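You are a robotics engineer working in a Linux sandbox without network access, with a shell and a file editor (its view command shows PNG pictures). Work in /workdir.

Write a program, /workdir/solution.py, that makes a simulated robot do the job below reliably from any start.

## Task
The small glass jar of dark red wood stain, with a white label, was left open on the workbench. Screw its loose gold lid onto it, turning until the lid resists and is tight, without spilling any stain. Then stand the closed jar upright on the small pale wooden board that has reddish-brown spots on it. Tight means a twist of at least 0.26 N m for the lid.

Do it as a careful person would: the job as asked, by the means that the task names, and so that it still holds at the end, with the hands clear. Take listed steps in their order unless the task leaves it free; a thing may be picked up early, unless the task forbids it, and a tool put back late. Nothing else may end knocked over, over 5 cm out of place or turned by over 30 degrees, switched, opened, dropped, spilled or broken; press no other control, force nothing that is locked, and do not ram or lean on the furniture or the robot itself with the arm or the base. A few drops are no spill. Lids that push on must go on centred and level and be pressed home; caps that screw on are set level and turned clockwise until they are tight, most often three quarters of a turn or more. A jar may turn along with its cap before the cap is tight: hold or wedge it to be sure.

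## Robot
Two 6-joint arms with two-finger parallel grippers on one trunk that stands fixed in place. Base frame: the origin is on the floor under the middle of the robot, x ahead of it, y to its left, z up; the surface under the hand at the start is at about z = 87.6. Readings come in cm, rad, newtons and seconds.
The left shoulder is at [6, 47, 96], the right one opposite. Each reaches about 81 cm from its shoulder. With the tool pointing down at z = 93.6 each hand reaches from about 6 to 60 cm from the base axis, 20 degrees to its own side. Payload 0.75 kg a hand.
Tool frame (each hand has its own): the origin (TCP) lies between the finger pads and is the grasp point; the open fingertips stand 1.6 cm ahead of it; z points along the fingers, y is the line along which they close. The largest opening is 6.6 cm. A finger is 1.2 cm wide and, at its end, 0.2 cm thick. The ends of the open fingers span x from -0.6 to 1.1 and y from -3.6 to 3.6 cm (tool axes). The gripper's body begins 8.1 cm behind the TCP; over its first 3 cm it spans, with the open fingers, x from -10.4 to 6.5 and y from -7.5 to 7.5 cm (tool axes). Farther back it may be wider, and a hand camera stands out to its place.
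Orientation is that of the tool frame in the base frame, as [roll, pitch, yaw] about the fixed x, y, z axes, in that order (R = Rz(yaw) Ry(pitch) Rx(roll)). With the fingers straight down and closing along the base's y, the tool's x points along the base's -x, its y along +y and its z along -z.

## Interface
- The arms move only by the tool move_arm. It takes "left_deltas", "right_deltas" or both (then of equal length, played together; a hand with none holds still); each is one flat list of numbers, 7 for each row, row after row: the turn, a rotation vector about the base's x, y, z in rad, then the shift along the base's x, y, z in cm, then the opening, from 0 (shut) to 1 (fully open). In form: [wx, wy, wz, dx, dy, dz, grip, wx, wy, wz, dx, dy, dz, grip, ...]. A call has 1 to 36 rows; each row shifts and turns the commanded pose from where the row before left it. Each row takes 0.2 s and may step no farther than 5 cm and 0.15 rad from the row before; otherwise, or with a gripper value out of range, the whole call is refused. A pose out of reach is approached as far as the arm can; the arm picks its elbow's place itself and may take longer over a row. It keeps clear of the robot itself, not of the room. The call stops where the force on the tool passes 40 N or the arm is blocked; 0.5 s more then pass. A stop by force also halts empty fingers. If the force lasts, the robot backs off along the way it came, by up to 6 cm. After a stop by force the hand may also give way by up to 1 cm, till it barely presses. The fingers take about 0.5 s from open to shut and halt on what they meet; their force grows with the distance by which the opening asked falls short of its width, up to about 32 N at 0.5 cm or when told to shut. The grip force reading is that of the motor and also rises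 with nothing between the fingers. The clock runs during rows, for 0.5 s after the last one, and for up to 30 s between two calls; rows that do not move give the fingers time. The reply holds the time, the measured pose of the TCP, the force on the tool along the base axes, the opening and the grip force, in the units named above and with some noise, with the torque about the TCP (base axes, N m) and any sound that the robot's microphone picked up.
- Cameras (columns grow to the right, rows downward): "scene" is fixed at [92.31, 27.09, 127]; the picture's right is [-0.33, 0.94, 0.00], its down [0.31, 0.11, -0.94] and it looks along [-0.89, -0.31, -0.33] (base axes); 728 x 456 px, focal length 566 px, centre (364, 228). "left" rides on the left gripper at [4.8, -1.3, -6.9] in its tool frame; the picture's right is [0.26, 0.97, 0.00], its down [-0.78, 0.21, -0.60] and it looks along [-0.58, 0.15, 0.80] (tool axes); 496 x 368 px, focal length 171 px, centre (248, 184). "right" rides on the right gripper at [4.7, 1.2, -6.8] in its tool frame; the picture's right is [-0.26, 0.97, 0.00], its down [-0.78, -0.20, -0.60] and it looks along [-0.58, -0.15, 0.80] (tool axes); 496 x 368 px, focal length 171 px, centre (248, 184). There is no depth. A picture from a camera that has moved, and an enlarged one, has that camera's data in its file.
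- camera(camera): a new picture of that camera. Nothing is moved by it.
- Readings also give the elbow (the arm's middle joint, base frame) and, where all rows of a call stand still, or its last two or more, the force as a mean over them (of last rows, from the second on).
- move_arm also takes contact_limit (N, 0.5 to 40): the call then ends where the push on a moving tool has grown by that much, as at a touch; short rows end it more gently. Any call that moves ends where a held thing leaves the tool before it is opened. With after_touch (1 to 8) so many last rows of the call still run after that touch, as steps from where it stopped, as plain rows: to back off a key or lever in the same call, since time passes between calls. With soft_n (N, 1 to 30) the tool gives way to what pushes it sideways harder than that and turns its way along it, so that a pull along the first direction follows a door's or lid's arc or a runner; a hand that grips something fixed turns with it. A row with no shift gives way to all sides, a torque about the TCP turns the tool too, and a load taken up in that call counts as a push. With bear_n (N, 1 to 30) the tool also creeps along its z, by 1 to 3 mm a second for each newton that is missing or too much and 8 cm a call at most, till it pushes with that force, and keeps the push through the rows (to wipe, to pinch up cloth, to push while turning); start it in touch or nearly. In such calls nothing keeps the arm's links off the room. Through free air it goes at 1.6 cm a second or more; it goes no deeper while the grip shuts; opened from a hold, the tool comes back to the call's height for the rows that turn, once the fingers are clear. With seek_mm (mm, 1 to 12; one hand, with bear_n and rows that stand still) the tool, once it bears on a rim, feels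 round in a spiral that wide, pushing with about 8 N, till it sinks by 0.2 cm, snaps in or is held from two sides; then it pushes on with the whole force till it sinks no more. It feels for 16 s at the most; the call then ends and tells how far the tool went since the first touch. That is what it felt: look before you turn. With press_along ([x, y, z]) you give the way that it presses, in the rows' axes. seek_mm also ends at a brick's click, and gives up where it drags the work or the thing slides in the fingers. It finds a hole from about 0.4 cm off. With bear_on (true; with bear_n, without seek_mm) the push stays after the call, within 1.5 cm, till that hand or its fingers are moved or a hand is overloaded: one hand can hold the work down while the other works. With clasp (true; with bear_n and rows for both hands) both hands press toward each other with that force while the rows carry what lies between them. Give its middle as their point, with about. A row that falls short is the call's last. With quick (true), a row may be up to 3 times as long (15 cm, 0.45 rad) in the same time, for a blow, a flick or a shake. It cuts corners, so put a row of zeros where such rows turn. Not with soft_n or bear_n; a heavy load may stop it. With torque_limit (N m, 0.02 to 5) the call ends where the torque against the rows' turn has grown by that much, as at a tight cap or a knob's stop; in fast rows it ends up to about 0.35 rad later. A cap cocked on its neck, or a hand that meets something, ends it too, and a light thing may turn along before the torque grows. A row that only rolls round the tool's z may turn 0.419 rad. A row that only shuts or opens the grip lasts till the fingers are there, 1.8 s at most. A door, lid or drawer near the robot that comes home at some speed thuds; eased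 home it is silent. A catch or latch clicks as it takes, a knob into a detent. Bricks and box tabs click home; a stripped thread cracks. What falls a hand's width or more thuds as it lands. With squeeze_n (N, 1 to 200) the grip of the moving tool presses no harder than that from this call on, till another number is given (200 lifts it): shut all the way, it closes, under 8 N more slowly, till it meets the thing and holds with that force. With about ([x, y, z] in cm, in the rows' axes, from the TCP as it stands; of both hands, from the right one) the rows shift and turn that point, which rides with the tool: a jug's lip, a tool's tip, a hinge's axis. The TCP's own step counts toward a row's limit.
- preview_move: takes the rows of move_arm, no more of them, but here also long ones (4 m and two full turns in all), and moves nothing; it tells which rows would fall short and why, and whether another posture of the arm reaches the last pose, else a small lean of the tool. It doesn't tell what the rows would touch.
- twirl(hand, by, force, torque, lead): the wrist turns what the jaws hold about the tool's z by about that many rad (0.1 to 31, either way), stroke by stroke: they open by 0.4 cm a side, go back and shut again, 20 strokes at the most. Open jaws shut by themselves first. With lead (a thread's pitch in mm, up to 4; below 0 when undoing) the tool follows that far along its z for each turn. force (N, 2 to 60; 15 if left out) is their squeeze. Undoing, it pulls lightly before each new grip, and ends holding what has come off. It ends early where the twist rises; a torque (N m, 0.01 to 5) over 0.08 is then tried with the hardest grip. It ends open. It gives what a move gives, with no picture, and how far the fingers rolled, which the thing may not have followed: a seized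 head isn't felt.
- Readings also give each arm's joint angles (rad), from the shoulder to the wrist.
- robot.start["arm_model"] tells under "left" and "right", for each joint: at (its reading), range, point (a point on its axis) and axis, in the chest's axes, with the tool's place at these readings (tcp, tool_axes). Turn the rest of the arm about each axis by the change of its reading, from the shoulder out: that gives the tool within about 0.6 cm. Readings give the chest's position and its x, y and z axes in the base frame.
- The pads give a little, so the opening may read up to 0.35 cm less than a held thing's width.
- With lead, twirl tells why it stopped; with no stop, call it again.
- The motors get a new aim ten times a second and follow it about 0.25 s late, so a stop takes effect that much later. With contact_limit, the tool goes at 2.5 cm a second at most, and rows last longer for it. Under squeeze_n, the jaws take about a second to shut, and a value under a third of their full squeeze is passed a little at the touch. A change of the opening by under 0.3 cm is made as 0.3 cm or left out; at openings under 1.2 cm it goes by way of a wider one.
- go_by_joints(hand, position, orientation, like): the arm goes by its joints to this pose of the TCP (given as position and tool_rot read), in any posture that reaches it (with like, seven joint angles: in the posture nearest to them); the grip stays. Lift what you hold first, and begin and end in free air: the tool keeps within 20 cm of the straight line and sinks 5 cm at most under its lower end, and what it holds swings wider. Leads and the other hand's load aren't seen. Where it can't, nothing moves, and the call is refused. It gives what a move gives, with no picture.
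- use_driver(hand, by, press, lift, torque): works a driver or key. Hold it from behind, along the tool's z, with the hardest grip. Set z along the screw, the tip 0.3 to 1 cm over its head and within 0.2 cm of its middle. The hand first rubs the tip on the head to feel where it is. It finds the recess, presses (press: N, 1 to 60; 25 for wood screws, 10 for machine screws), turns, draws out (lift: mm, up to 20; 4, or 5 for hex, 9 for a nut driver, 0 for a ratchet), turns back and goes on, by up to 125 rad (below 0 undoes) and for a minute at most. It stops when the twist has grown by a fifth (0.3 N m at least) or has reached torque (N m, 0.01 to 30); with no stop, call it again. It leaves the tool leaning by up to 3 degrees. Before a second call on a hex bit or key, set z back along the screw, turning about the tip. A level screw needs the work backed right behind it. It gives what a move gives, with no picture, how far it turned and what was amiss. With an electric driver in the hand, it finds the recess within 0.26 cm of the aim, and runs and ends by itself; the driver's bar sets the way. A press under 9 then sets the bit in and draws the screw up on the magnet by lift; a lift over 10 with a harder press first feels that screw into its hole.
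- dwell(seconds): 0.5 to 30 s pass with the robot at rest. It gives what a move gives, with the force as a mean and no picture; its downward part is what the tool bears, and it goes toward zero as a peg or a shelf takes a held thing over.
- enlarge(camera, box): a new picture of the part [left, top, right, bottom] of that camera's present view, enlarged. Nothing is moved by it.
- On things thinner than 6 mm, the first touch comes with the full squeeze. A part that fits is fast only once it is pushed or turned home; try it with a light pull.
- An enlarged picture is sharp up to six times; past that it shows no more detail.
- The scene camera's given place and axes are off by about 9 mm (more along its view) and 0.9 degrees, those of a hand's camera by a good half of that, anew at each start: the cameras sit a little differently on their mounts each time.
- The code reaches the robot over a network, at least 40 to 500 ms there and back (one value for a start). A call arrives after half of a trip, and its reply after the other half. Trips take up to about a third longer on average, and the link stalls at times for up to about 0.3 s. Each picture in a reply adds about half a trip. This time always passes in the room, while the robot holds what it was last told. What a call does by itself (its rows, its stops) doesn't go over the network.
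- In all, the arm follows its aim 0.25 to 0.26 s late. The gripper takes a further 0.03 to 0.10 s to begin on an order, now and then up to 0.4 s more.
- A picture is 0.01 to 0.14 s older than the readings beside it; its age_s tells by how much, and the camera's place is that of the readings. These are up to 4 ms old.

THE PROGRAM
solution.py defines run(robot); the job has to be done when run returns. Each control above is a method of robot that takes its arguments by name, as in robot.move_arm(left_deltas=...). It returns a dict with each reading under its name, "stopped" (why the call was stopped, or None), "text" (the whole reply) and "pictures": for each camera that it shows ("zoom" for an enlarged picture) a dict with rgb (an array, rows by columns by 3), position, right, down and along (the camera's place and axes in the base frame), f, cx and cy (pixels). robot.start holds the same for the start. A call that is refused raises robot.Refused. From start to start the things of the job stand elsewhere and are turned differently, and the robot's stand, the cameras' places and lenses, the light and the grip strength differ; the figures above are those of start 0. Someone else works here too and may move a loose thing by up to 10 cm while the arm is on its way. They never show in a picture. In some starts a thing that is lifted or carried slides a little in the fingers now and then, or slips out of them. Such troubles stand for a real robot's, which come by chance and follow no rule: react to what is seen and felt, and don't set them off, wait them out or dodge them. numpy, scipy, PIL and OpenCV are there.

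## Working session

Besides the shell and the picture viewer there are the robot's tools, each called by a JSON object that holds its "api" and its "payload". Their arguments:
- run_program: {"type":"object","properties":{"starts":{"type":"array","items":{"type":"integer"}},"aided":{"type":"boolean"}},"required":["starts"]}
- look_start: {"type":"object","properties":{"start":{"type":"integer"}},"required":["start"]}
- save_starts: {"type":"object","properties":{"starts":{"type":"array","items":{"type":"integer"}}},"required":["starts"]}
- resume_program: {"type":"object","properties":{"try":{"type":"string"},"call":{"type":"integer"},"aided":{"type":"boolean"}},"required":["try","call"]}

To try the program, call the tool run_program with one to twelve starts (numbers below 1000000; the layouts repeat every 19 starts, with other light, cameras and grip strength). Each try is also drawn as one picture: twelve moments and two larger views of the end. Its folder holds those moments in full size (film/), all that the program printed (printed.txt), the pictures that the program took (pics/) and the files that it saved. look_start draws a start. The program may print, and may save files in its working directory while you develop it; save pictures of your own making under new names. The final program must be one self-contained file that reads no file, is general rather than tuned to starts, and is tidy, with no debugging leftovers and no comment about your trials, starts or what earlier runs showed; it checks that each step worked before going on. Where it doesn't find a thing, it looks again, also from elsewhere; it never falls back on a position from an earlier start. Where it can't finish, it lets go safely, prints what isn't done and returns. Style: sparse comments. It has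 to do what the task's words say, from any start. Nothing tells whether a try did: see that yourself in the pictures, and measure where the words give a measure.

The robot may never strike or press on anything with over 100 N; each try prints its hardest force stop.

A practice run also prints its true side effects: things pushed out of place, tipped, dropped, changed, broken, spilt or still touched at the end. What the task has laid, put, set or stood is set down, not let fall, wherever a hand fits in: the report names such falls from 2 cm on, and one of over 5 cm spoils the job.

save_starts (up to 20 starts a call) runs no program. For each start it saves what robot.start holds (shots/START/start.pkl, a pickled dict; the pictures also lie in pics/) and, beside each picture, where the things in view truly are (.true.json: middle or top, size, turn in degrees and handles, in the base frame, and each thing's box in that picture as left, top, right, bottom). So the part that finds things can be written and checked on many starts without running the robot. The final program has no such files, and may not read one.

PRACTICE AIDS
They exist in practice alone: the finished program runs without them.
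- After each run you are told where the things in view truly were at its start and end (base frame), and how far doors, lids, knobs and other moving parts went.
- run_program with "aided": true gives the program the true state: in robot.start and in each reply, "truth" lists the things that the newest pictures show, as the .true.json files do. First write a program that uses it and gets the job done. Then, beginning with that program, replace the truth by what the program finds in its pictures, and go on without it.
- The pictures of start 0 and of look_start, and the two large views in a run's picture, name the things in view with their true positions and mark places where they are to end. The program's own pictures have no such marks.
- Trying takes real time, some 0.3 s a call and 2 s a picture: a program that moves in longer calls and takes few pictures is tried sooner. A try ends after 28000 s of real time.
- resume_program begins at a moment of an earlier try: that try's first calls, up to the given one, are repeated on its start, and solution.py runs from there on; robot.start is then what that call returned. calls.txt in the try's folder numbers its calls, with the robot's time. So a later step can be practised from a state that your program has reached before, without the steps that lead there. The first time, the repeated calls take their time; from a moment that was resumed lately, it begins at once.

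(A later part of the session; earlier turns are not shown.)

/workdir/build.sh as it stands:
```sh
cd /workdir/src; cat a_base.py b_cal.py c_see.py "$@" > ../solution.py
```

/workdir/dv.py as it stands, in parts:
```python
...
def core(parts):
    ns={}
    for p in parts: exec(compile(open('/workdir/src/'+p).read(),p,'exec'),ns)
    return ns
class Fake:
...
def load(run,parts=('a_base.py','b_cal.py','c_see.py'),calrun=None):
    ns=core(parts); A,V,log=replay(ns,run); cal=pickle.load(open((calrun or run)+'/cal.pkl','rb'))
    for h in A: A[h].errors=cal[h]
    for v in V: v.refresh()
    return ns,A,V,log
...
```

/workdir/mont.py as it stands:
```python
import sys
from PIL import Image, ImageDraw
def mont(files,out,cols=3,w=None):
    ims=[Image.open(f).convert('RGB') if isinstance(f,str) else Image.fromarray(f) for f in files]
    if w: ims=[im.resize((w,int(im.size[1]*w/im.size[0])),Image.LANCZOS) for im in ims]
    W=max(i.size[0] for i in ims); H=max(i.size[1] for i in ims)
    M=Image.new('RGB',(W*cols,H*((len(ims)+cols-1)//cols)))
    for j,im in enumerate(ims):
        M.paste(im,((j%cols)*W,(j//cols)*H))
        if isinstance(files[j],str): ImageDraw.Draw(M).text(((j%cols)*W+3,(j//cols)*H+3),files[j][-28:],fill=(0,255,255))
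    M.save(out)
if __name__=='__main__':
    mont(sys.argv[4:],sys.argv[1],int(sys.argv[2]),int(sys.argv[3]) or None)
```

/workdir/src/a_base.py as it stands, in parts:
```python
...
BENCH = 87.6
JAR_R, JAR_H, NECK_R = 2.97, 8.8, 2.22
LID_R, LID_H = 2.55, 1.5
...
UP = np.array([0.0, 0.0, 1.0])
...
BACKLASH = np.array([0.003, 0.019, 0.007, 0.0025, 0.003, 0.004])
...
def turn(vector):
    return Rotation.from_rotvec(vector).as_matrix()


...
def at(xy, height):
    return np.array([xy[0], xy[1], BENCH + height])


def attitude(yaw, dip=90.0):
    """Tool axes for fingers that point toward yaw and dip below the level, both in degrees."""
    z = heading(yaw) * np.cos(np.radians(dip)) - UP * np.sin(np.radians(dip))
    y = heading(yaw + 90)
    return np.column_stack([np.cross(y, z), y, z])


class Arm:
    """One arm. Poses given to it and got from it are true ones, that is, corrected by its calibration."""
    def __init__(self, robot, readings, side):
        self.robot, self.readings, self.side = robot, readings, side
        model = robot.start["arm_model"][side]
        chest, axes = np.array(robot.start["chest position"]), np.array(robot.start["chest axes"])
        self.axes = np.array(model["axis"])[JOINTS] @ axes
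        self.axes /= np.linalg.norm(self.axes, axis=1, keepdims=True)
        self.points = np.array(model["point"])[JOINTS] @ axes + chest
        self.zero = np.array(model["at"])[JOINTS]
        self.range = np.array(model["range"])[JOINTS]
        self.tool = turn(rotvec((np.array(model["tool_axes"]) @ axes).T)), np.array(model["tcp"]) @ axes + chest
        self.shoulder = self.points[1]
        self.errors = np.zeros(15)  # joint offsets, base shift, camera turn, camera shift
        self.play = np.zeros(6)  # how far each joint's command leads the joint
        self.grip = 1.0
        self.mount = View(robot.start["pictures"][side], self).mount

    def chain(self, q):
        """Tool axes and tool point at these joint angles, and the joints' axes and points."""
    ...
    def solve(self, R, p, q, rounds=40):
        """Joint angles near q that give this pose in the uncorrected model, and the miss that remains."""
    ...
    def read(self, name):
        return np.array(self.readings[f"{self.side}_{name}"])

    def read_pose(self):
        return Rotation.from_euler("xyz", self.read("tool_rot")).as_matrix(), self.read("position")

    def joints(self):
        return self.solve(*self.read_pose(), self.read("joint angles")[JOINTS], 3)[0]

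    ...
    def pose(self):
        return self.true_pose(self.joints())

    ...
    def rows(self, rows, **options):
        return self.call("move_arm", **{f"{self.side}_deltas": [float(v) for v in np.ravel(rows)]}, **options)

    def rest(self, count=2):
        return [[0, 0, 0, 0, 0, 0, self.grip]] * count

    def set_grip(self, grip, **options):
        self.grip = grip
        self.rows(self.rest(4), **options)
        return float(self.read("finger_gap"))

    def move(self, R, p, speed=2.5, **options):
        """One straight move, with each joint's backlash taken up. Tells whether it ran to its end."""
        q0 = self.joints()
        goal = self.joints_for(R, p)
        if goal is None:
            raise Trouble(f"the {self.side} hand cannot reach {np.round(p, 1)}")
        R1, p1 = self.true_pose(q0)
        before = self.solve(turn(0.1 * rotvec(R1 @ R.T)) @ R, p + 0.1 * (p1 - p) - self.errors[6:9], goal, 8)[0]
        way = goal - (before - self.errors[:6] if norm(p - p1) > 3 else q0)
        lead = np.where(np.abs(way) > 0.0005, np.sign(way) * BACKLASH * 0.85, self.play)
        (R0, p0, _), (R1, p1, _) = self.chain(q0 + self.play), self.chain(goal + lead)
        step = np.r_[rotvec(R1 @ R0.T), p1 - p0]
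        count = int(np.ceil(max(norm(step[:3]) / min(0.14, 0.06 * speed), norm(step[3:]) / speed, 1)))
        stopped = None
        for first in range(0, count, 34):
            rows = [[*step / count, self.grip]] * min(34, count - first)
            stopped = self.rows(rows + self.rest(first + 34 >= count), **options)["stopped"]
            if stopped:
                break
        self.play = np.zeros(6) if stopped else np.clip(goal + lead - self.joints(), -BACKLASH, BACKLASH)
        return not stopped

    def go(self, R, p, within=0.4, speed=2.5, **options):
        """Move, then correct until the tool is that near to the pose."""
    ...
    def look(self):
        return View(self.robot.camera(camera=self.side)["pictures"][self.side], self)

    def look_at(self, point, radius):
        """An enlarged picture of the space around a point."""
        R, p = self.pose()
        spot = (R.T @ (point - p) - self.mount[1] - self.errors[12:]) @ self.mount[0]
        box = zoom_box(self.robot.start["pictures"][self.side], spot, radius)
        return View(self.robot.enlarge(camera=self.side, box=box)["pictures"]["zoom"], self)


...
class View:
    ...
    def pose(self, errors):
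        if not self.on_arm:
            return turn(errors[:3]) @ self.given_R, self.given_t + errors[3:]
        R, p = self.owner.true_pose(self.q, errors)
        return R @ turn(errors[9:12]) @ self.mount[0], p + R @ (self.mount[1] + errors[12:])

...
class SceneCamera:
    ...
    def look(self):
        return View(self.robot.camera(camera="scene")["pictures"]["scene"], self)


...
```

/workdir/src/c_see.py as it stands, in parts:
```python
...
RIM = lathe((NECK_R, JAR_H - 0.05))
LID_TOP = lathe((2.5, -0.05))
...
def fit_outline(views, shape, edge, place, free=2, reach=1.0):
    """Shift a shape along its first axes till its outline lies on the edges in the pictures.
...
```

View /tmp/m.png

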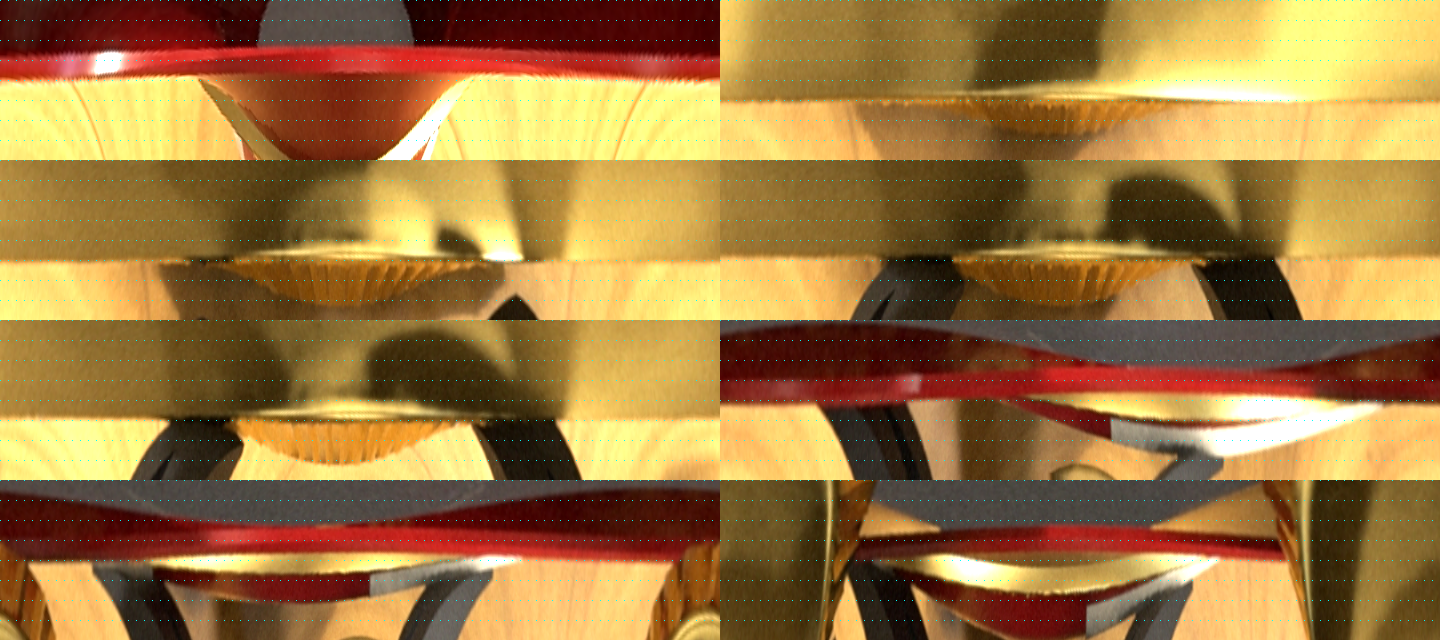

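```bash
cd /workdir; export OMP_NUM_THREADS=1; sed -i 's/2.97, 8.8, 2.22/2.97, 8.8, 2.24/' src/a_base.py
python3 - <<'E'
s=open('src/a_base.py').read()
s=s.replace('''        self.play = np.zeros(6)  # how far each joint's command leads the joint
''','''        self.aim = None  # the joint angles last commanded, if they are known
''')
s=s.replace('''        lead = np.where(np.abs(way) > 0.0005, np.sign(way) * BACKLASH * 0.85, self.play)
        (R0, p0, _), (R1, p1, _) = self.chain(q0 + self.play), self.chain(goal + lead)
        step''','''        lead = np.where(np.abs(way) > 0.0005, np.sign(way) * BACKLASH * 0.85, self.play())
        return self.command(goal + lead, speed, **options)

    def play(self):
        """How far each joint's command leads the joint."""
        return np.zeros(6) if self.aim is None else np.clip(self.aim - self.joints(), -BACKLASH, BACKLASH)

    def command(self, aim, speed=2.5, **options):
        (R0, p0, _), (R1, p1, _) = self.chain(self.joints() + self.play()), self.chain(aim)
        step''')
s=s.replace('''        self.play = np.zeros(6) if stopped else np.clip(goal + lead - self.joints(), -BACKLASH, BACKLASH)
''','''        self.aim = None if stopped else aim
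''')
s=s.replace('''        self.play = np.zeros(6)

''','''        self.aim = None

''')
open('src/a_base.py','w').write(s)
E
cat > src/dev_rec.py <<'E'
import pickle, time
np.set_printoptions(precision=2, suppress=True, linewidth=200)
class Rec:
    def __init__(s, robot, base=None):
        s._r = robot; s.start = robot.start; s.Refused = robot.Refused
        if base:
            s.start = {**pickle.load(open('/workdir/runs/%s/log.pkl' % base, 'rb'))[0][2], **{k: v for k, v in robot.start.items() if k != 'pictures'}}
        s.log = [('start', {}, s.start)]
        s.T = {t['name']: t for t in s.start.get('truth', [])}
    def __getattr__(s, name):
        def f(**k):
            r = getattr(s._r, name)(**k)
            s.log.append((name, k, r))
            for t in r.get('truth', []): s.T[t['name']] = t
            return r
        return f
    def note(s, tag, x): s.log.append(('note', tag, x))
    def save(s): pickle.dump(s.log, open('log.pkl', 'wb'))
E
cat > src/e_m2.py <<'E'
def run(robot):
    base = '007_start0'
    print(list(robot.start))
    robot = Rec(robot, base)
    rd = dict(robot.start); cal = pickle.load(open('/workdir/runs/%s/cal.pkl' % base, 'rb'))
    pickle.dump(cal, open('cal.pkl', 'wb'))
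    L, R = Arm(robot, rd, 'left'), Arm(robot, rd, 'right'); S = SceneCamera(robot)
    L.errors, R.errors, S.errors = cal['left'], cal['right'], cal['scene']; L.grip = R.grip = 0
    def rep(tag):
        R0, p0 = R.pose(); print(len(robot.log)-1, tag, 't %.0f' % rd['time'], p0, 'lean', np.degrees(R0[:2, 2]), 'yaw %.0f' % np.degrees(np.arctan2(-R0[1, 0], -R0[0, 0])), 'F', R.read('force'), 'T', R.read('ft_torque'), 'gap', R.read('finger_gap'), 'L', L.pose()[1], rd['stopped'])
    def tr(): print('   ', [(n, robot.T[n]['centre'], robot.T[n]['tilt'], robot.T[n]['yaw']) for n in ('lid', 'stain jar')])
    try:
        L.rows([[0, 0, 0, 0, 0, -0.6, 0]] + L.rest(3))
        A = attitude(10); spot = np.array([31.08, -4.92])
        R.go(A, at(spot + [4, -1], 13)); v = R.look_at(at(spot, 8.8), 4)
        jar, q = fit_outline([v], RIM, rim_edge, at(spot, 0), 3); print('jar', jar, q)
        R0, p0 = R.pose(); v = R.look_at(p0, 4); lid, q = fit_outline([v], LID_TOP, lid_edge, p0 - 0.45 * UP, 3, 0.5); held = R0.T @ (lid - p0); print(held, q)
        goal = lambda h: jar + (JAR_H + LID_H + h) * UP - A @ held
        R.go(A, goal(1.5)); R.go(A, goal(0.4), within=0.05, speed=0.6); print(goal(0.4)); rep('over'); R.look_at(goal(0), 4); tr()
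        r = R.rows(R.rest(10), bear_n=5); rep('bear'); print(r['text']); R.look_at(goal(0), 4); L.look_at(at(jar, 8.5), 4); tr()
        for k in range(3):
            Rr = R.read_pose()[0]
            r = R.rows([[*(Rr[:, 2] * 0.1), 0, 0, 0, 0]] * 5 + R.rest(2), bear_n=5, torque_limit=0.4); rep('turn'); R.look_at(goal(0), 4); tr()
        print(r['text'])
        S.look(); L.look_at(at(jar, 8.5), 4)
    finally:
        robot.save()
E
sh build.sh dev_rec.py e_m2.py
```

```text
(no output)
```

{"api": "resume_program", "payload": {"try": "007_start0", "call": 77, "aided": true}}

```text
start 0: the program ran to its end; ended at 124 s after 25 calls; force stops 0; side effects: stain is still touched; stain/cap is still touched; picture: runs/008_start0/film.png
truly, at the start (base frame, cm): stain jar middle [35.5, 5.7, 92.0], turned 47.0 degrees; maple blank middle [36.3, 20.0, 88.6], turned 74.0 degrees; lid middle [39.0, -10.0, 88.3], turned -90.0 degrees; felt rubbing block middle [57.0, -16.0, 89.1], turned -10.0 degrees; guitar neck middle [63.0, 24.3, 89.1], turned 90.0 degrees
truly, at the end (base frame, cm): stain jar middle [31.4, -4.8, 92.0], turned 40.0 degrees; maple blank middle [36.3, 20.0, 88.6], turned 74.0 degrees; lid middle [31.3, -4.8, 96.2], turned -177.0 degrees; felt rubbing block middle [57.0, -16.0, 89.1], turned -10.0 degrees; guitar neck middle [63.0, 24.3, 89.1], turned 90.0 degrees
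12. ] T [-0.82  0.17  0.02] gap 4.88 L [30.54 -4.33 93.31] None
time: 117.7
left_position: [30.41, -4.52, 92.97]
left_tool_rot: [2.897, 1.3, 2.3]
left_force: [-0.3, 0.0, -0.4]
left_mean force: [-0.2, 0.04, -1.61]
left_ft_torque: [0.16, 0.19, 0.06]
left_finger_gap: 5.77
left_finger_force: 31.6
left_joint angles: [1.368, 0.522, 0.0, 1.819, -1.976, 0.831, 2.323]
left_elbow: [10.01, 27.31, 118.98]
right_position: [30.69, -4.67, 97.59]
right_tool_rot: [3.049, -0.037, -2.944]
right_force: [10.5, 12.5, 12.0]
right_mean force: [9.65, 12.9, 6.64]
right_ft_torque: [-0.82, 0.17, 0.02]
right_finger_gap: 4.88
right_finger_force: 17.5
right_joint angles: [1.005, 0.445, 0.0, 1.227, 0.091, 1.429, 0.799]
right_elbow: [15.8, -31.5, 120.52]
right joints allow a turn about the tool's z of: [2.269, -3.84]
chest position: [0.0, -0.0, 96.0]
chest axes: [[1.0, 0.0, 0.0001], [0.0, 1.0, 0.0], [-0.0001, 0.0, 1.0]]
    [('lid', [31.3, -4.8, 96.3], 0, -92.0), ('stain jar', [31.3, -4.8, 92.0], 0, 40.0)]
18 turn t 120 [30.99 -4.84 97.4 ] lean [1.21 0.95] yaw -18 F [ 0.6 -2.2  3.4] T [0.04 0.09 0.09] gap 4.88 L [30.54 -4.34 93.32] None
    [('lid', [31.3, -4.8, 96.3], 0, -120.0), ('stain jar', [31.3, -4.8, 92.0], 0, 40.0)]
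20 turn t 122 [31.01 -4.77 97.32] lean [1.83 1.  ] yaw -47 F [ 8.8  6.4 17.3] T [-0.68  0.6   0.14] gap 4.88 L [30.55 -4.32 93.31] None
    [('lid', [31.3, -4.8, 96.2], 0, -149.0), ('stain jar', [31.3, -4.8, 92.0], 0, 40.0)]
22 turn t 124 [31.04 -4.77 97.28] lean [2.25 1.25] yaw -75 F [ 5.4  3.4 15.4] T [-0.5   0.47  0.12] gap 4.88 L [30.56 -4.31 93.3 ] None
    [('lid', [31.3, -4.8, 96.2], 0, -177.0), ('stain jar', [31.4, -4.8, 92.0], 0, 40.0)]
time: 124.1
left_position: [30.43, -4.5, 92.96]
left_tool_rot: [2.904, 1.302, 2.308]
left_force: [-1.9, 2.2, -1.2]
left_mean force: [-0.94, 2.22, -1.79]
left_ft_torque: [0.13, 0.15, -0.1]
left_finger_gap: 5.77
left_finger_force: 31.6
left_joint angles: [1.368, 0.522, 0.0, 1.82, -1.979, 0.833, 2.327]
left_elbow: [10.01, 27.31, 118.98]
right_position: [30.71, -4.63, 97.38]
right_tool_rot: [-3.141, -0.094, 1.841]
right_force: [5.4, 3.4, 15.4]
right_mean force: [6.82, 4.42, 16.54]
right_ft_torque: [-0.5, 0.47, 0.12]
right_finger_gap: 4.88
right_finger_force: 17.8
right_joint angles: [1.014, 0.431, 0.0, 1.257, 0.072, 1.389, 2.302]
right_elbow: [15.49, -31.7, 120.8]
right joints allow a turn about the tool's z of: [0.698, -5.236]
chest position: [0.0, -0.0, 96.0]
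chest axes: [[1.0, 0.0, 0.0001], [0.0, 1.0, 0.0], [-0.0001, 0.0, 1.0]]
```

```bash
cd /workdir; head -8 runs/008_start0/printed.txt | cut -c1-330; python3 mont.py /tmp/m.png 4 400 $(ls runs/008_start0/pics/*.png | tail -n 8)
```

```text
['stopped', 'text', 'time', 'left_position', 'left_tool_rot', 'left_force', 'left_ft_torque', 'left_finger_gap', 'left_finger_force', 'left_joint angles', 'left_elbow', 'right_position', 'right_tool_rot', 'right_force', 'right_ft_torque', 'right_finger_gap', 'right_finger_force', 'right_joint angles', 'right_elbow', "right joint
jar [31.11 -4.92 87.94] 0.4666666666666667
[ 0.02 -0.01  0.32] 0.20833333333333334
[31.13 -4.9  98.95]
13 over t 115 [31.01 -4.86 98.79] lean [-0.11 -0.17] yaw 10 F [11.4 16.1  4.9] T [-0.37  0.16  0.02] gap 4.88 L [30.52 -4.4  93.46] None
    [('lid', [31.3, -4.8, 97.6], 0, -92.0), ('stain jar', [31.4, -4.9, 92.2], 1, 40.0)]
15 bear t 118 [31.01 -4.83 97.46] lean [0.6  0.77] yaw 10 F [10.5 12.5 12. ] T [-0.82  0.17  0.02] gap 4.88 L [30.54 -4.33 93.31] None
time: 117.7
```

View /tmp/m.png

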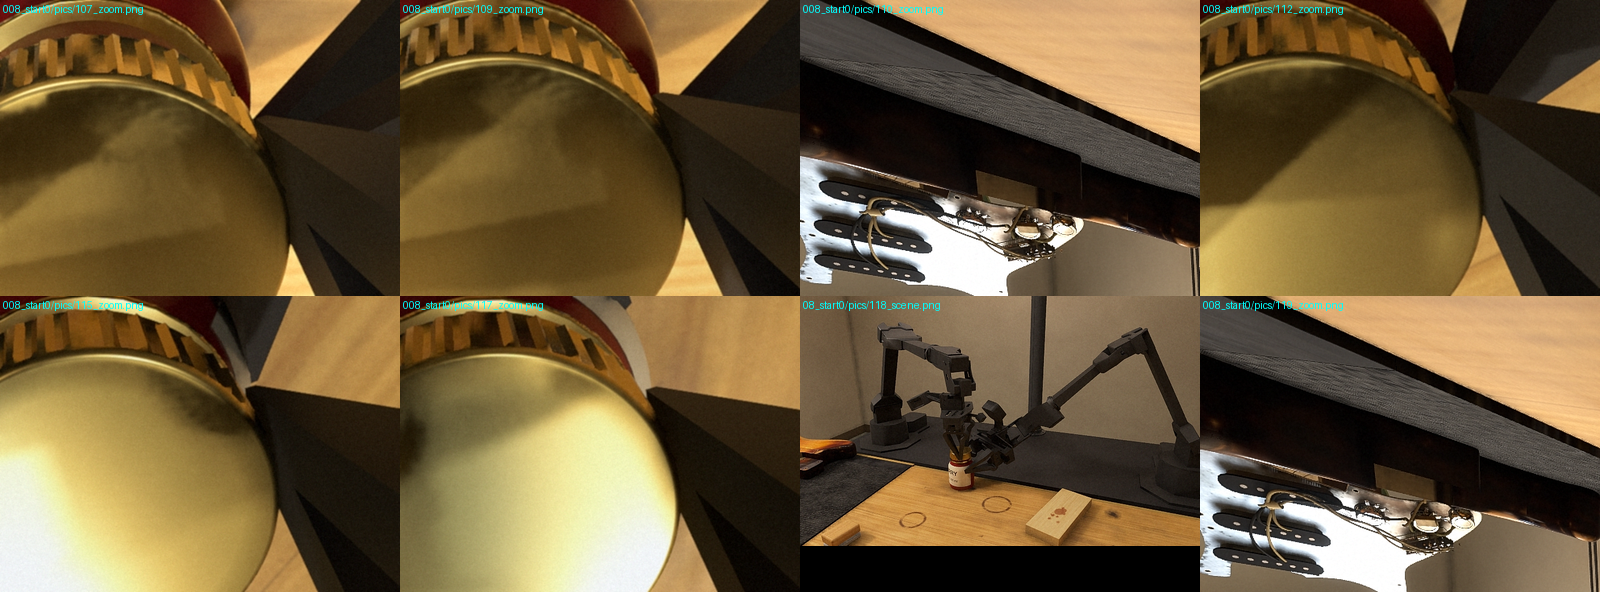

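```bash
cd /workdir; export OMP_NUM_THREADS=1
cat >> src/dev_rec.py <<'E'
def resume(robot, base):
    st = pickle.load(open('/workdir/runs/%s/log.pkl' % base, 'rb'))[0][2]; now = robot.start
    robot = Rec(robot); robot.start = st; robot.log = [('start', {}, st), ('dwell', {}, {k: v for k, v in now.items() if k != 'pictures'})]
    rd = dict(st); cal = pickle.load(open('/workdir/runs/%s/cal.pkl' % base, 'rb')); pickle.dump(cal, open('cal.pkl', 'wb'))
    L, R = Arm(robot, rd, 'left'), Arm(robot, rd, 'right'); S = SceneCamera(robot); rd.update(now)
    L.errors, R.errors, S.errors = cal['left'], cal['right'], cal['scene']
    return robot, rd, L, R, S
E
cat > src/e_m3.py <<'E'
def run(robot):
    robot, rd, L, R, S = resume(robot, '007_start0'); L.grip = R.grip = 0
    def rep(tag):
        R0, p0 = R.pose(); print(tag, p0, 'lean', np.degrees(R0[:2, 2]), 'yaw %.1f' % np.degrees(np.arctan2(-R0[1, 0], -R0[0, 0])), 'F', R.read('force'), 'Tz %.2f %.2f' % (R.read('ft_torque')[2], L.read('ft_torque')[2]), 'gap', R.read('finger_gap'), rd['stopped'] or '', rd.get('sound', ''))
    def tr(): R.look(); print('   ', [(n, robot.T[n]['centre'], robot.T[n]['tilt'], robot.T[n]['yaw']) for n in ('lid', 'stain jar')])
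    try:
        p = R.pose()[1]
        for stroke in range(6):
            R.set_grip(0.92, squeeze_n=200)
            R.move(attitude(10), p); R.go(attitude(10), p, within=0.1); R.set_grip(0); rep('grip'); 
            for k in range(10):
                q = R.joints() + R.play(); q[5] += 0.15
                R.command(q); T = R.read('ft_torque')[2]
                if T > 0.17 or k == 9: rep('turn')
                if T > 0.2: tr()
                if T > 0.9: print(rd['text'][-300:]); R.set_grip(0.92); rep('open'); tr(); return
            tr()
    finally:
        robot.save()
E
sh build.sh dev_rec.py e_m3.py; tail -5 runs/008_start0/calls.txt
```

```text
98 122.1 s enlarge
99 124.1 s move_arm
100 124.2 s enlarge
101 124.2 s camera
102 124.3 s enlarge
```

{"api": "resume_program", "payload": {"try": "008_start0", "call": 99, "aided": true}}

```text
start 0: the program ran to its end; ended at 275 s after 133 calls; force stops 0; side effects: stain tipped; stain is still touched; picture: runs/009_start0/film.png
truly, at the start (base frame, cm): stain jar middle [35.5, 5.7, 92.0], turned 47.0 degrees; maple blank middle [36.3, 20.0, 88.6], turned 74.0 degrees; lid middle [39.0, -10.0, 88.3], turned -90.0 degrees; felt rubbing block middle [57.0, -16.0, 89.1], turned -10.0 degrees; guitar neck middle [63.0, 24.3, 89.1], turned 90.0 degrees
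truly, at the end (base frame, cm): stain jar middle [30.2, -5.3, 92.4], turned 48.0 degrees; maple blank middle [36.3, 20.0, 88.6], turned 74.0 degrees; lid middle [33.0, -7.4, 94.2], turned 22.0 degrees; felt rubbing block middle [57.0, -16.0, 89.1], turned -10.0 degrees; guitar neck middle [63.0, 24.3, 89.1], turned 90.0 degrees
0.0)]
grip [30.99 -4.82 97.24] lean [-0.01 -0.06] yaw 9.9 F [10.  14.1  1.3] Tz 0.04 -0.03 gap 4.92  
turn [30.98 -4.84 97.25] lean [ 0.09 -0.17] yaw 2.8 F [6.7 7.7 0.4] Tz 0.47 -0.38 gap 4.92  
    [('lid', [31.3, -4.8, 96.2], 1, 9.0), ('stain jar', [31.3, -4.9, 92.1], 1, 40.0)]
turn [30.98 -4.85 97.27] lean [ 0.24 -0.23] yaw -5.3 F [8.1 9.1 0. ] Tz 0.56 -0.42 gap 4.92  
    [('lid', [31.3, -4.8, 96.2], 1, 1.0), ('stain jar', [31.3, -4.9, 92.2], 1, 40.0)]
turn [30.76 -4.8  97.28] lean [ 0.64 -0.54] yaw -12.8 F [ 4.3  5.  -0.2] Tz 0.75 -0.59 gap 4.96  
    [('lid', [31.3, -4.8, 96.2], 1, -1.0), ('stain jar', [31.3, -4.9, 92.2], 1, 40.0)]
turn [30.41 -4.62 97.32] lean [ 0.49 -0.6 ] yaw -21.5 F [ 0.7  0.7 -0.7] Tz 0.61 -0.58 gap 4.85  
    [('lid', [31.3, -4.9, 96.2], 1, -1.0), ('stain jar', [31.3, -4.9, 92.2], 1, 40.0)]
turn [30.11 -4.41 97.41] lean [ 0.46 -0.43] yaw -31.7 F [-4.9 -0.6 -2. ] Tz 0.24 -0.36 gap 4.66  
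    [('lid', [31.3, -4.9, 96.3], 1, -1.0), ('stain jar', [31.3, -5.0, 92.3], 1, 40.0)]
turn [29.88 -4.2  97.43] lean [ 0.44 -0.2 ] yaw -39.6 F [-3.1  4.2 -6.9] Tz 0.34 -0.05 gap 4.51  
    [('lid', [31.2, -5.0, 96.3], 0, -1.0), ('stain jar', [31.3, -5.0, 92.3], 0, 40.0)]
turn [29.76 -4.08 97.55] lean [ 0.48 -0.09] yaw -47.1 F [ -8.2  -3.7 -10.9] Tz 0.48 -0.19 gap 4.25  
    [('lid', [31.2, -5.3, 96.4], 1, -2.0), ('stain jar', [31.1, -5.2, 92.4], 1, 39.0)]
turn [29.83 -3.86 97.95] lean [0.99 0.29] yaw -66.5 F [4.7 7.2 3.6] Tz -0.01 0.15 gap 0.0 stopped in row 1 (right hand): the held thing left the tool; the commanded pose is now the measured one 
    [('lid', [31.7, -6.3, 96.2], 22, 1.0), ('stain jar', [30.4, -5.4, 92.5], 22, 41.0)]
grip [30.74 -4.31 97.71] lean [0.24 1.04] yaw 10.6 F [2.7 3.1 1.1] Tz -0.01 0.30 gap 0.0  
turn [30.74 -4.14 98.18] lean [1.49 0.47] yaw -74.9 F [-3.9 -8.5 -3.4] Tz 0.00 0.15 gap 0.0  
    [('lid', [32.6, -6.9, 95.3], 46, 10.0), ('stain jar', [30.2, -5.3, 92.5], 46, 45.0)]
grip [32.26 -5.49 98.  ] lean [1.37 0.7 ] yaw 9.8 F [1.7 2.8 5. ] Tz 0.07 -0.10 gap 0.0  
turn [32.09 -5.58 97.89] lean [ 2.97 -1.4 ] yaw -76.0 F [-1.2 -1.9  2.4] Tz 0.09 -0.04 gap 0.0  
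    [('lid', [32.9, -7.4, 94.1], 63, 22.0), ('stain jar', [30.0, -5.3, 92.3], 63, 47.0)]
grip [31.21 -4.78 97.56] lean [0.29 0.14] yaw 10.6 F [ 2.4  5.  -0.2] Tz 0.01 0.14 gap 0.0  
turn [31.36 -4.77 97.9 ] lean [ 2.11 -0.61] yaw -75.5 F [-0.3 -1.9 -1.4] Tz 0.03 0.10 gap 0.0  
    [('lid', [33.0, -7.4, 94.2], 63, 22.0), ('stain jar', [30.2, -5.3, 92.4], 63, 48.0)]
```

```bash
cd /workdir; head -12 runs/009_start0/printed.txt | cut -c1-200; grep -o "sound.*" -m3 runs/009_start0/printed.txt; python3 - <<'E'
import pickle
log=pickle.load(open('/workdir/runs/009_start0/log.pkl','rb'))
ks=set()
for n,k,r in log: ks|=set(r)
print([k for k in ks if not k.startswith(('left','right'))])
for i,(n,k,r) in enumerate(log[:75]):
    if n=='move_arm': print(i,round(r['time'],1),'%.3f'%r['right_joint angles'][6],r['right_ft_torque'][2],r['left_ft_torque'][2],r['right_finger_gap'],r['right_finger_force'],end=' | ')
E
```

```text
grip [31.06 -4.82 97.28] lean [ 0.23 -0.13] yaw 10.1 F [ 9.6 15.5 -0.3] Tz 0.02 -0.01 gap 4.92  
turn [30.9  -4.96 97.56] lean [ 2.34 -1.71] yaw -75.7 F [-0.2 -0.3 -7.1] Tz 0.07 -0.20 gap 4.92  
    [('lid', [31.2, -5.0, 96.5], 2, 99.0), ('stain jar', [31.3, -5.0, 92.4], 2, 40.0)]
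grip [30.91 -4.87 97.2 ] lean [-0.08 -0.09] yaw 10.1 F [0.9 2.7 5.5] Tz 0.07 0.06 gap 4.96  
turn [30.82 -4.87 97.17] lean [ 0.91 -2.03] yaw -74.3 F [-10.4 -14.9  -4. ] Tz 0.26 -0.09 gap 4.96  
    [('lid', [31.1, -5.0, 96.2], 1, 16.0), ('stain jar', [31.1, -5.0, 92.2], 1, 40.0)]
    [('lid', [31.1, -5.0, 96.2], 1, 16.0), ('stain jar', [31.1, -5.0, 92.2], 1, 40.0)]
grip [30.99 -4.82 97.24] lean [-0.01 -0.06] yaw 9.9 F [10.  14.1  1.3] Tz 0.04 -0.03 gap 4.92  
turn [30.98 -4.84 97.25] lean [ 0.09 -0.17] yaw 2.8 F [6.7 7.7 0.4] Tz 0.47 -0.38 gap 4.92  
    [('lid', [31.3, -4.8, 96.2], 1, 9.0), ('stain jar', [31.3, -4.9, 92.1], 1, 40.0)]
turn [30.98 -4.85 97.27] lean [ 0.24 -0.23] yaw -5.3 F [8.1 9.1 0. ] Tz 0.56 -0.42 gap 4.92  
    [('lid', [31.3, -4.8, 96.2], 1, 1.0), ('stain jar', [31.3, -4.9, 92.2], 1, 40.0)]
['arm_model', 'text', 'chest position', 'time', 'truth', 'chest axes', 'stopped', 'taken', 'stopped in row 1 (right hand)', 'pictures']
2 125.8 2.307 0.06 0.09 6.1 0.2 | 3 128.7 0.796 -0.09 -0.03 6.1 0.1 | 4 129.7 0.799 0.03 -0.05 6.1 0.1 | 5 130.7 0.799 0.02 -0.06 6.1 0.1 | 6 131.7 0.799 -0.02 -0.05 6.1 0.1 | 7 132.6 0.799 -0.03 -0.09 6.1 0.0 | 8 134.2 0.799 0.02 -0.01 4.92 32.4 | 9 135.4 0.949 0.08 -0.06 4.92 31.7 | 10 136.5 1.103 0.15 -0.12 4.92 31.8 | 11 137.7 1.255 0.12 0.01 4.92 31.7 | 12 138.9 1.408 0.03 -0.04 4.92 32.5 | 13 140.1 1.559 0.06 -0.21 4.92 32.0 | 14 141.2 1.712 0.08 -0.19 4.92 31.6 | 15 142.4 1.869 0.08 -0.06 4.92 31.9 | 16 143.6 2.018 0.05 -0.26 4.92 31.5 | 17 144.7 2.169 0.0 -0.15 4.92 32.0 | 18 145.9 2.320 0.07 -0.2 4.92 31.2 | 20 147.6 2.327 0.03 0.09 6.1 0.0 | 21 150.5 0.794 -0.1 0.12 6.1 0.1 | 22 151.5 0.794 0.04 0.06 6.1 0.0 | 23 152.5 0.805 0.01 0.07 6.1 0.1 | 24 153.4 0.803 -0.04 0.07 6.1 0.1 | 25 154.4 0.801 -0.01 0.08 6.1 0.1 | 26 155.4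 0.792 -0.03 0.0 6.1 0.0 | 27 156.3 0.803 0.0 0.03 6.1 0.0 | 28 157.3 0.803 -0.01 0.03 6.1 0.0 | 29 158.3 0.801 -0.01 0.03 6.1 0.0 | 30 159.8 0.799 0.07 0.06 4.96 31.8 | 31 161.0 0.942 0.07 0.1 4.96 32.1 | 32 162.2 1.093 0.08 0.07 4.96 31.4 | 33 163.3 1.244 0.02 -0.02 4.96 32.1 | 34 164.5 1.400 0.09 0.01 4.96 31.7 | 35 165.7 1.546 0.07 -0.08 4.96 32.2 | 36 166.9 1.702 0.07 -0.18 4.96 31.6 | 37 168.0 1.848 0.1 0.0 4.96 32.0 | 38 169.2 2.005 0.08 0.05 4.96 31.7 | 39 170.4 2.150 0.14 -0.13 4.96 31.6 | 40 171.5 2.290 0.26 -0.09 4.96 31.8 | 43 173.3 2.309 0.04 -0.09 6.07 0.0 | 44 176.2 0.796 -0.09 -0.11 6.07 0.0 | 45 177.2 0.803 0.06 -0.09 6.07 0.1 | 46 178.2 0.799 0.02 -0.05 6.07 0.1 | 47 179.2 0.799 0.02 -0.08 6.07 0.1 | 48 180.1 0.799 0.03 -0.04 6.07 0.0 | 49 181.1 0.799 -0.04 -0.05 6.07 0.0 | 50 182.1 0.799 0.06 -0.05 6.07 0.1 | 51 183.0 0.803 0.04 -0.04 6.07 0.1 | 52 184.6 0.803 0.04 -0.03 4.92 32.0 | 53 185.8 0.927 0.47 -0.38 4.92 32.2 | 55 187.0 1.072 0.56 -0.42 4.92 31.6 | 57 188.3 1.213 0.75 -0.59 4.96 32.0 | 59 189.5 1.370 0.61 -0.58 4.85 29.7 | 61 191.4 1.553 0.24 -0.36 4.66 30.8 | 63 192.7 1.698 0.34 -0.05 4.51 26.5 | 65 194.4 1.833 0.48 -0.19 4.25 31.8 | 67 196.2 2.014 0.15 -0.13 3.81 29.5 | 68 197.9 2.168 0.08 0.06 3.11 24.6 | 69 198.7 2.173 -0.01 0.15 0.0 23.4 | 71 200.5 2.173 0.02 0.07 6.07 0.1 | 72 203.3 0.806 -0.33 0.22 6.03 0.1 | 73 204.3 0.796 -0.33 0.16 5.99 0.0 | 74 205.2 0.799 -0.27 0.14 6.07 0.0 | 
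```

```bash
cd /workdir; export OMP_NUM_THREADS=1; cat > t_lead.py <<'E'
from dv import *
ns=core(['a_base.py']); globals().update(ns)
run,h=sys.argv[1:3]
log=pickle.load(open(run+'/log.pkl','rb')); st=log[0][2]; rd=dict(st); a=Arm(Fake(st),rd,h)
R,p=a.read_pose(); q0=a.joints(); np.set_printoptions(precision=1,floatmode='fixed',sign=' ')
for i,(n,k,r) in enumerate(log):
    if n=='move_arm':
        rd.update(r)
        if h+'_deltas' in k:
            for row in np.reshape(k[h+'_deltas'],(-1,7)): R=turn(row[:3])@R; p=p+row[3:6]
            q=a.joints(); aim=a.solve(R,p,q)[0]
            print(i,len(k[h+'_deltas'])//7,'moved',' '.join('%7.1f'%x for x in 1000*(q-q0)),' lead',' '.join('%6.1f'%x for x in 1000*(aim-q)))
        q0=a.joints()
E
python3 t_lead.py runs/007_start0 right; python3 t_lead.py runs/007_start0 left | tail -15
```

```text
2 5 moved    -1.1    53.5   177.9    -2.3  -233.7    -0.0  lead   -2.1   25.6  -16.0    0.2    1.4   -0.4
4 7 moved  -269.4  -119.0   202.5    13.9   -79.1  -528.5  lead    4.3  -25.0    2.4  -12.2   -5.7    2.5
6 10 moved   105.0    55.9   -79.6   -42.6    23.7  1233.1  lead   -3.8   19.3  -18.6   11.2    3.2    0.7
8 14 moved    59.8  -171.2   202.7    56.8   -23.4 -1678.3  lead   10.9  -24.8    3.7  -16.3   -2.9    6.0
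10 9 moved   -46.8    -4.5  -206.9   -44.7   201.6   989.4  lead   -3.0   13.8   -6.5   -0.7    0.8    2.9
12 6 moved  -106.3  -370.1   432.0    17.0   -77.7  -270.1  lead   -0.5   -9.4    8.9   -0.9   -9.3   -3.4
53 10 moved     8.3   629.5  -464.1    91.6  -149.6   -30.6  lead    7.0   23.8  -31.7   -1.5   12.9    5.1
54 4 moved     2.9     9.8   220.3     2.4  -233.6     3.8  lead    7.4   28.7  -30.5   -3.6   16.1   10.6
55 2 moved     2.6     0.2    -5.3    -4.5     2.8    10.6  lead    5.0   -4.3  -35.7   -3.8   17.7    4.6
56 2 moved    -1.0    -2.5    -1.3    -0.1     1.0    -0.8  lead    1.0  -17.3  -22.2    0.5   16.0   -1.3
58 3 moved    -4.8     2.3    74.4     5.5   -92.2   -13.8  lead    2.6   22.0  -23.2   -3.0   10.0    6.0
59 2 moved     1.5     3.5    -3.2    -2.2    -2.5     1.9  lead    6.1   23.4  -32.1   -5.1   12.0   10.8
61 4 moved     2.3     8.5    46.2    -0.9   -54.9     6.5  lead    3.4   32.6  -29.8   -4.7   13.1    8.4
62 2 moved    -0.1    10.4    -1.8     0.3     2.9    -2.3  lead   -1.1   32.8  -40.1   -4.9   15.4    4.0
63 2 moved    -4.6     6.8   -14.0    -0.2     3.2    -2.1  lead    1.3   26.4  -35.9   -5.0   12.4    6.5
64 3 moved     0.0    -0.7     0.5    -1.5    -1.2     0.4  lead    6.4   -4.8  -24.5   -3.6    8.0   12.5
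65 2 moved     1.4     0.7     1.5     4.4    -4.4     7.0  lead    6.5   -5.7  -24.2   -3.6   10.9    7.2
66 2 moved     0.4    -2.8     4.7    -0.6    -3.6    -4.9  lead    6.2   -3.8  -28.7   -7.2   19.6    5.1
67 2 moved    -0.3    -1.3    -5.2     1.3     9.4    -1.9  lead    6.7   -2.3  -35.7  -10.5   15.9    7.0
69 4 moved     1.8    -0.6    -2.3    -3.8     2.2     1.1  lead    4.8   -1.7  -33.4   -6.7   13.7    5.9
71 6 moved     0.5   -43.9  -279.0    -1.8   330.8     5.9  lead    3.0  -12.3  -33.8   -4.1   17.8   -0.0
73 3 moved    85.5   -38.8    40.8    -2.5   -11.8    83.8  lead    2.9  -19.1  -10.1   -0.9    4.4    4.7
75 3 moved    35.2    84.5  -141.0     4.0    51.1    33.4  lead    3.7   29.6  -39.3   -1.0   19.4    7.1
77 2 moved    32.9   -31.3    99.6    -0.0   -49.8    35.4  lead    3.6  -16.3  -14.9   -0.9    1.5    4.6
26 6 moved   255.9   -67.1   542.4 -1147.1    55.1  1204.7  lead   -1.9   21.3   -8.6   -5.7   10.8   15.5
28 3 moved   -76.6    97.0   -32.8  -115.7   -37.2   110.1  lead   -5.3   22.3  -27.9   10.8    4.3   -1.7
30 3 moved    -4.0   109.3    26.5   -92.8    40.1   162.2  lead   -0.1   17.6  -15.6   18.4    8.8   -7.8
32 3 moved   -89.6    58.9   -95.1   -49.6   -67.2   -22.6  lead   -1.0   19.2  -33.7   19.7   -0.8  -16.9
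33 2 moved    -1.4    -0.8    -7.7     4.2   -13.1   -14.3  lead    5.5   20.1  -32.4   19.6    8.7  -10.4
35 3 moved     0.8    63.3     9.9   -56.3    33.2    95.6  lead    8.8   22.4  -17.9   17.3   15.1   -9.3
36 2 moved     6.1     9.2     0.9    -2.5    18.1     2.9  lead    6.1   17.2  -18.5   20.0    5.1  -11.6
38 4 moved     0.0     0.2    -0.7     1.4    -0.0     0.3  lead    6.1   17.0  -17.8   18.6    5.1  -11.9
41 3 moved     0.3   -18.3    -6.0    30.4   -23.4   -47.0  lead    0.7  -22.0  -27.5   10.4    7.5   -5.8
42 2 moved     0.6    -6.1    -0.3    -1.0     2.4     1.9  lead   -1.9  -24.0  -15.3    3.3   10.0    2.0
44 11 moved   114.1   159.3  -287.0    28.4   -89.3  -114.7  lead    1.5    8.7  -32.0   20.3    4.8  -19.6
46 4 moved     0.9    17.8    -3.6    -0.2    12.7     7.5  lead   -4.5   14.8  -27.8    8.5    7.5   -3.2
48 4 moved    -0.4     0.2     0.5   -10.0    -0.0    12.7  lead   -4.1   14.6  -28.3   18.5    7.5  -15.9
49 2 moved    -1.3     0.3    -0.7     8.8    -5.0   -16.2  lead   -3.4  -19.8  -16.2   19.4    6.6  -14.3
51 4 moved    -1.0    -2.5     1.7     4.7    -2.2    -2.1  lead   -2.4  -17.3  -17.9   14.7    8.8  -12.1
```

```bash
cd /workdir; export OMP_NUM_THREADS=1
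cat > src/e_m4.py <<'E'
def run(robot):
    robot, rd, L, R, S = resume(robot, '007_start0'); L.grip = R.grip = 0
    def rep(tag):
        R0, p0 = R.pose(); print(tag, 't%.0f' % rd['time'], p0 - goal(0), 'lean', np.degrees(R0[:2, 2]), 'F', R.read('force'), 'gap', R.read('finger_gap'), rd['stopped'] or '', end=' ')
        R.look(); a, b = robot.T['lid'], robot.T['stain jar']; print('true', np.subtract(a['centre'], b['centre']), a['tilt'], b['centre'], b['tilt'])
    try:
        L.rows([[0, 0, 0, 0, 0, -1.2, 0]] + L.rest(3))
        A = attitude(10); spot = np.array([31.08, -4.92])
        R.go(A, at(spot + [4.5, 0], 13)); v = R.look_at(at(spot, 8.8), 4)
        jar, q = fit_outline([v], RIM, rim_edge, at(spot, 0), 3); print('jar', jar, q)
        R0, p0 = R.pose(); v = R.look_at(p0, 4); lid, q = fit_outline([v], LID_TOP, lid_edge, p0 - 0.45 * UP, 3, 0.5); held = R0.T @ (lid - p0); print(held, q)
        goal = lambda h: jar + (JAR_H + LID_H + h) * UP - A @ held
        R.go(A, goal(1.5))
        for off in ([0, -0.5, 0], [-0.4, 0, 0], [0, 0.3, 0], [0.2, 0, 0]):
            R.go(A, goal(0.5) + off, within=0.08, speed=0.6); rep('over')
            R.rows(R.rest(10), bear_n=4); R.aim = None; rep('bear')
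            if (R.pose()[1] - goal(0))[2] > -0.5:
                r = R.rows(R.rest(3), bear_n=6, seek_mm=5); rep('seek'); print([l for l in r['text'].split('\n') if ':' not in l or not l.startswith(('left', 'right', 'chest', 'time', 'truth'))])
            R.rows([[0, 0, 0, 0, 0, 0.5, 0]] * 5, contact_limit=15); rep('up')
    finally:
        robot.save()
E
sh build.sh dev_rec.py e_m4.py
```

```text
(no output)
```

{"api": "resume_program", "payload": {"try": "007_start0", "call": 77, "aided": true}}

```text
start 0: the program ran to its end; ended at 158 s after 42 calls; force stops 0; side effects: stain is still touched; stain/cap is still touched; picture: runs/010_start0/film.png
truly, at the start (base frame, cm): stain jar middle [35.5, 5.7, 92.0], turned 47.0 degrees; maple blank middle [36.3, 20.0, 88.6], turned 74.0 degrees; lid middle [39.0, -10.0, 88.3], turned -90.0 degrees; felt rubbing block middle [57.0, -16.0, 89.1], turned -10.0 degrees; guitar neck middle [63.0, 24.3, 89.1], turned 90.0 degrees
truly, at the end (base frame, cm): stain jar middle [31.3, -5.0, 92.0], turned 40.0 degrees; maple blank middle [36.3, 20.0, 88.6], turned 74.0 degrees; lid middle [31.7, -4.8, 99.1], turned -79.0 degrees; felt rubbing block middle [57.0, -16.0, 89.1], turned -10.0 degrees; guitar neck middle [63.0, 24.3, 89.1], turned 90.0 degrees; spliced lead middle [72.0, -13.9, 87.8], turned -10.0 degrees
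, -4.9, 92.2] 1
bear t111 [-0.05 -0.37 -0.4 ] lean [0.81 1.5 ] F [10.1 14.2 10.2] gap 5.0  true [ 0.  -0.3  5.1] 2 [31.3, -4.9, 92.0] 1
seek t116 [-0.14 -0.01 -1.07] lean [1.55 2.35] F [-1.2 -1.   0.8] gap 5.0 stopped in row 3 (right hand): it sank and bears again, or is held from two sides; the commanded pose is now the measured one true [0.  0.  4.4] 3 [31.3, -4.9, 92.0] 1
['the right tool went since the first touch: [-0.05, 0.34, -0.67]', 'stopped in row 3 (right hand): it sank and bears again, or is held from two sides; the commanded pose is now the measured one']
up t117 [-0.11  0.02  0.94] lean [1.43 2.17] F [-6.3 -7.9 -6.8] gap 5.0  true [0.  0.  6.5] 2 [31.3, -4.9, 92.0] 1
over t122 [-0.35  0.    0.47] lean [-0.02  0.2 ] F [-2.7 -2.1 -6.9] gap 5.0  true [-0.2  0.   6. ] 1 [31.3, -4.9, 92.0] 1
bear t125 [-0.24  0.18 -0.26] lean [0.56 1.22] F [ 9.8 15.   9.5] gap 5.0  true [-0.1  0.2  5.2] 2 [31.3, -4.9, 92.0] 1
seek t141 [-0.08 -0.18 -1.34] lean [1.21 3.66] F [-1.  -1.8  0.4] gap 5.03 stopped in row 3 (right hand): it sank and bears again, or is held from two sides; the commanded pose is now the measured one true [0.  0.  4.3] 0 [31.3, -5.0, 92.0] 0
['the right tool went since the first touch: [0.14, -0.33, -1.09]', 'stopped in row 3 (right hand): it sank and bears again, or is held from two sides; the commanded pose is now the measured one']
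up t143 [-0.12 -0.17 -1.28] lean [1.11 3.63] F [5.  8.5 4.3] gap 5.03 stopped in row 3 (right hand): the force on the tool changed by as much as was asked; the commanded pose now lies on the row's line, as far along as the tool got true [0.  0.  4.4] 1 [31.3, -5.0, 92.0] 0
over t148 [0.03 0.31 0.53] lean [-0.03  0.02] F [-4.7 -6.6 -7. ] gap 5.03  true [0.1 0.4 6.2] 3 [31.3, -5.0, 92.0] 0
bear t150 [ 0.05  0.52 -0.53] lean [0.59 0.94] F [6.  6.9 7.7] gap 5.03  true [0.1 0.7 5.1] 2 [31.3, -5.0, 92.0] 0
up t152 [-0.01  0.55  0.14] lean [0.48 0.91] F [3.3 7.2 5.1] gap 5.03 stopped in row 4 (right hand): the force on the tool changed by as much as was asked; the commanded pose now lies on the row's line, as far along as the tool got true [0.1 0.7 5.8] 2 [31.3, -5.0, 92.0] 0
over t154 [ 0.24 -0.03  0.45] lean [-0.07  0.05] F [-2.9 -3.4 -8.8] gap 5.0  true [0.3 0.1 6.1] 3 [31.3, -5.0, 92.0] 0
bear t157 [ 0.39  0.16 -0.64] lean [0.53 1.02] F [ 9.7 14.4 10. ] gap 5.0  true [0.5 0.3 5. ] 7 [31.3, -5.0, 92.0] 0
up t158 [0.33 0.08 1.38] lean [0.3  0.77] F [-6.4 -9.3 -7.5] gap 5.0  true [0.4 0.2 7. ] 7 [31.3, -5.0, 92.0] 0
```

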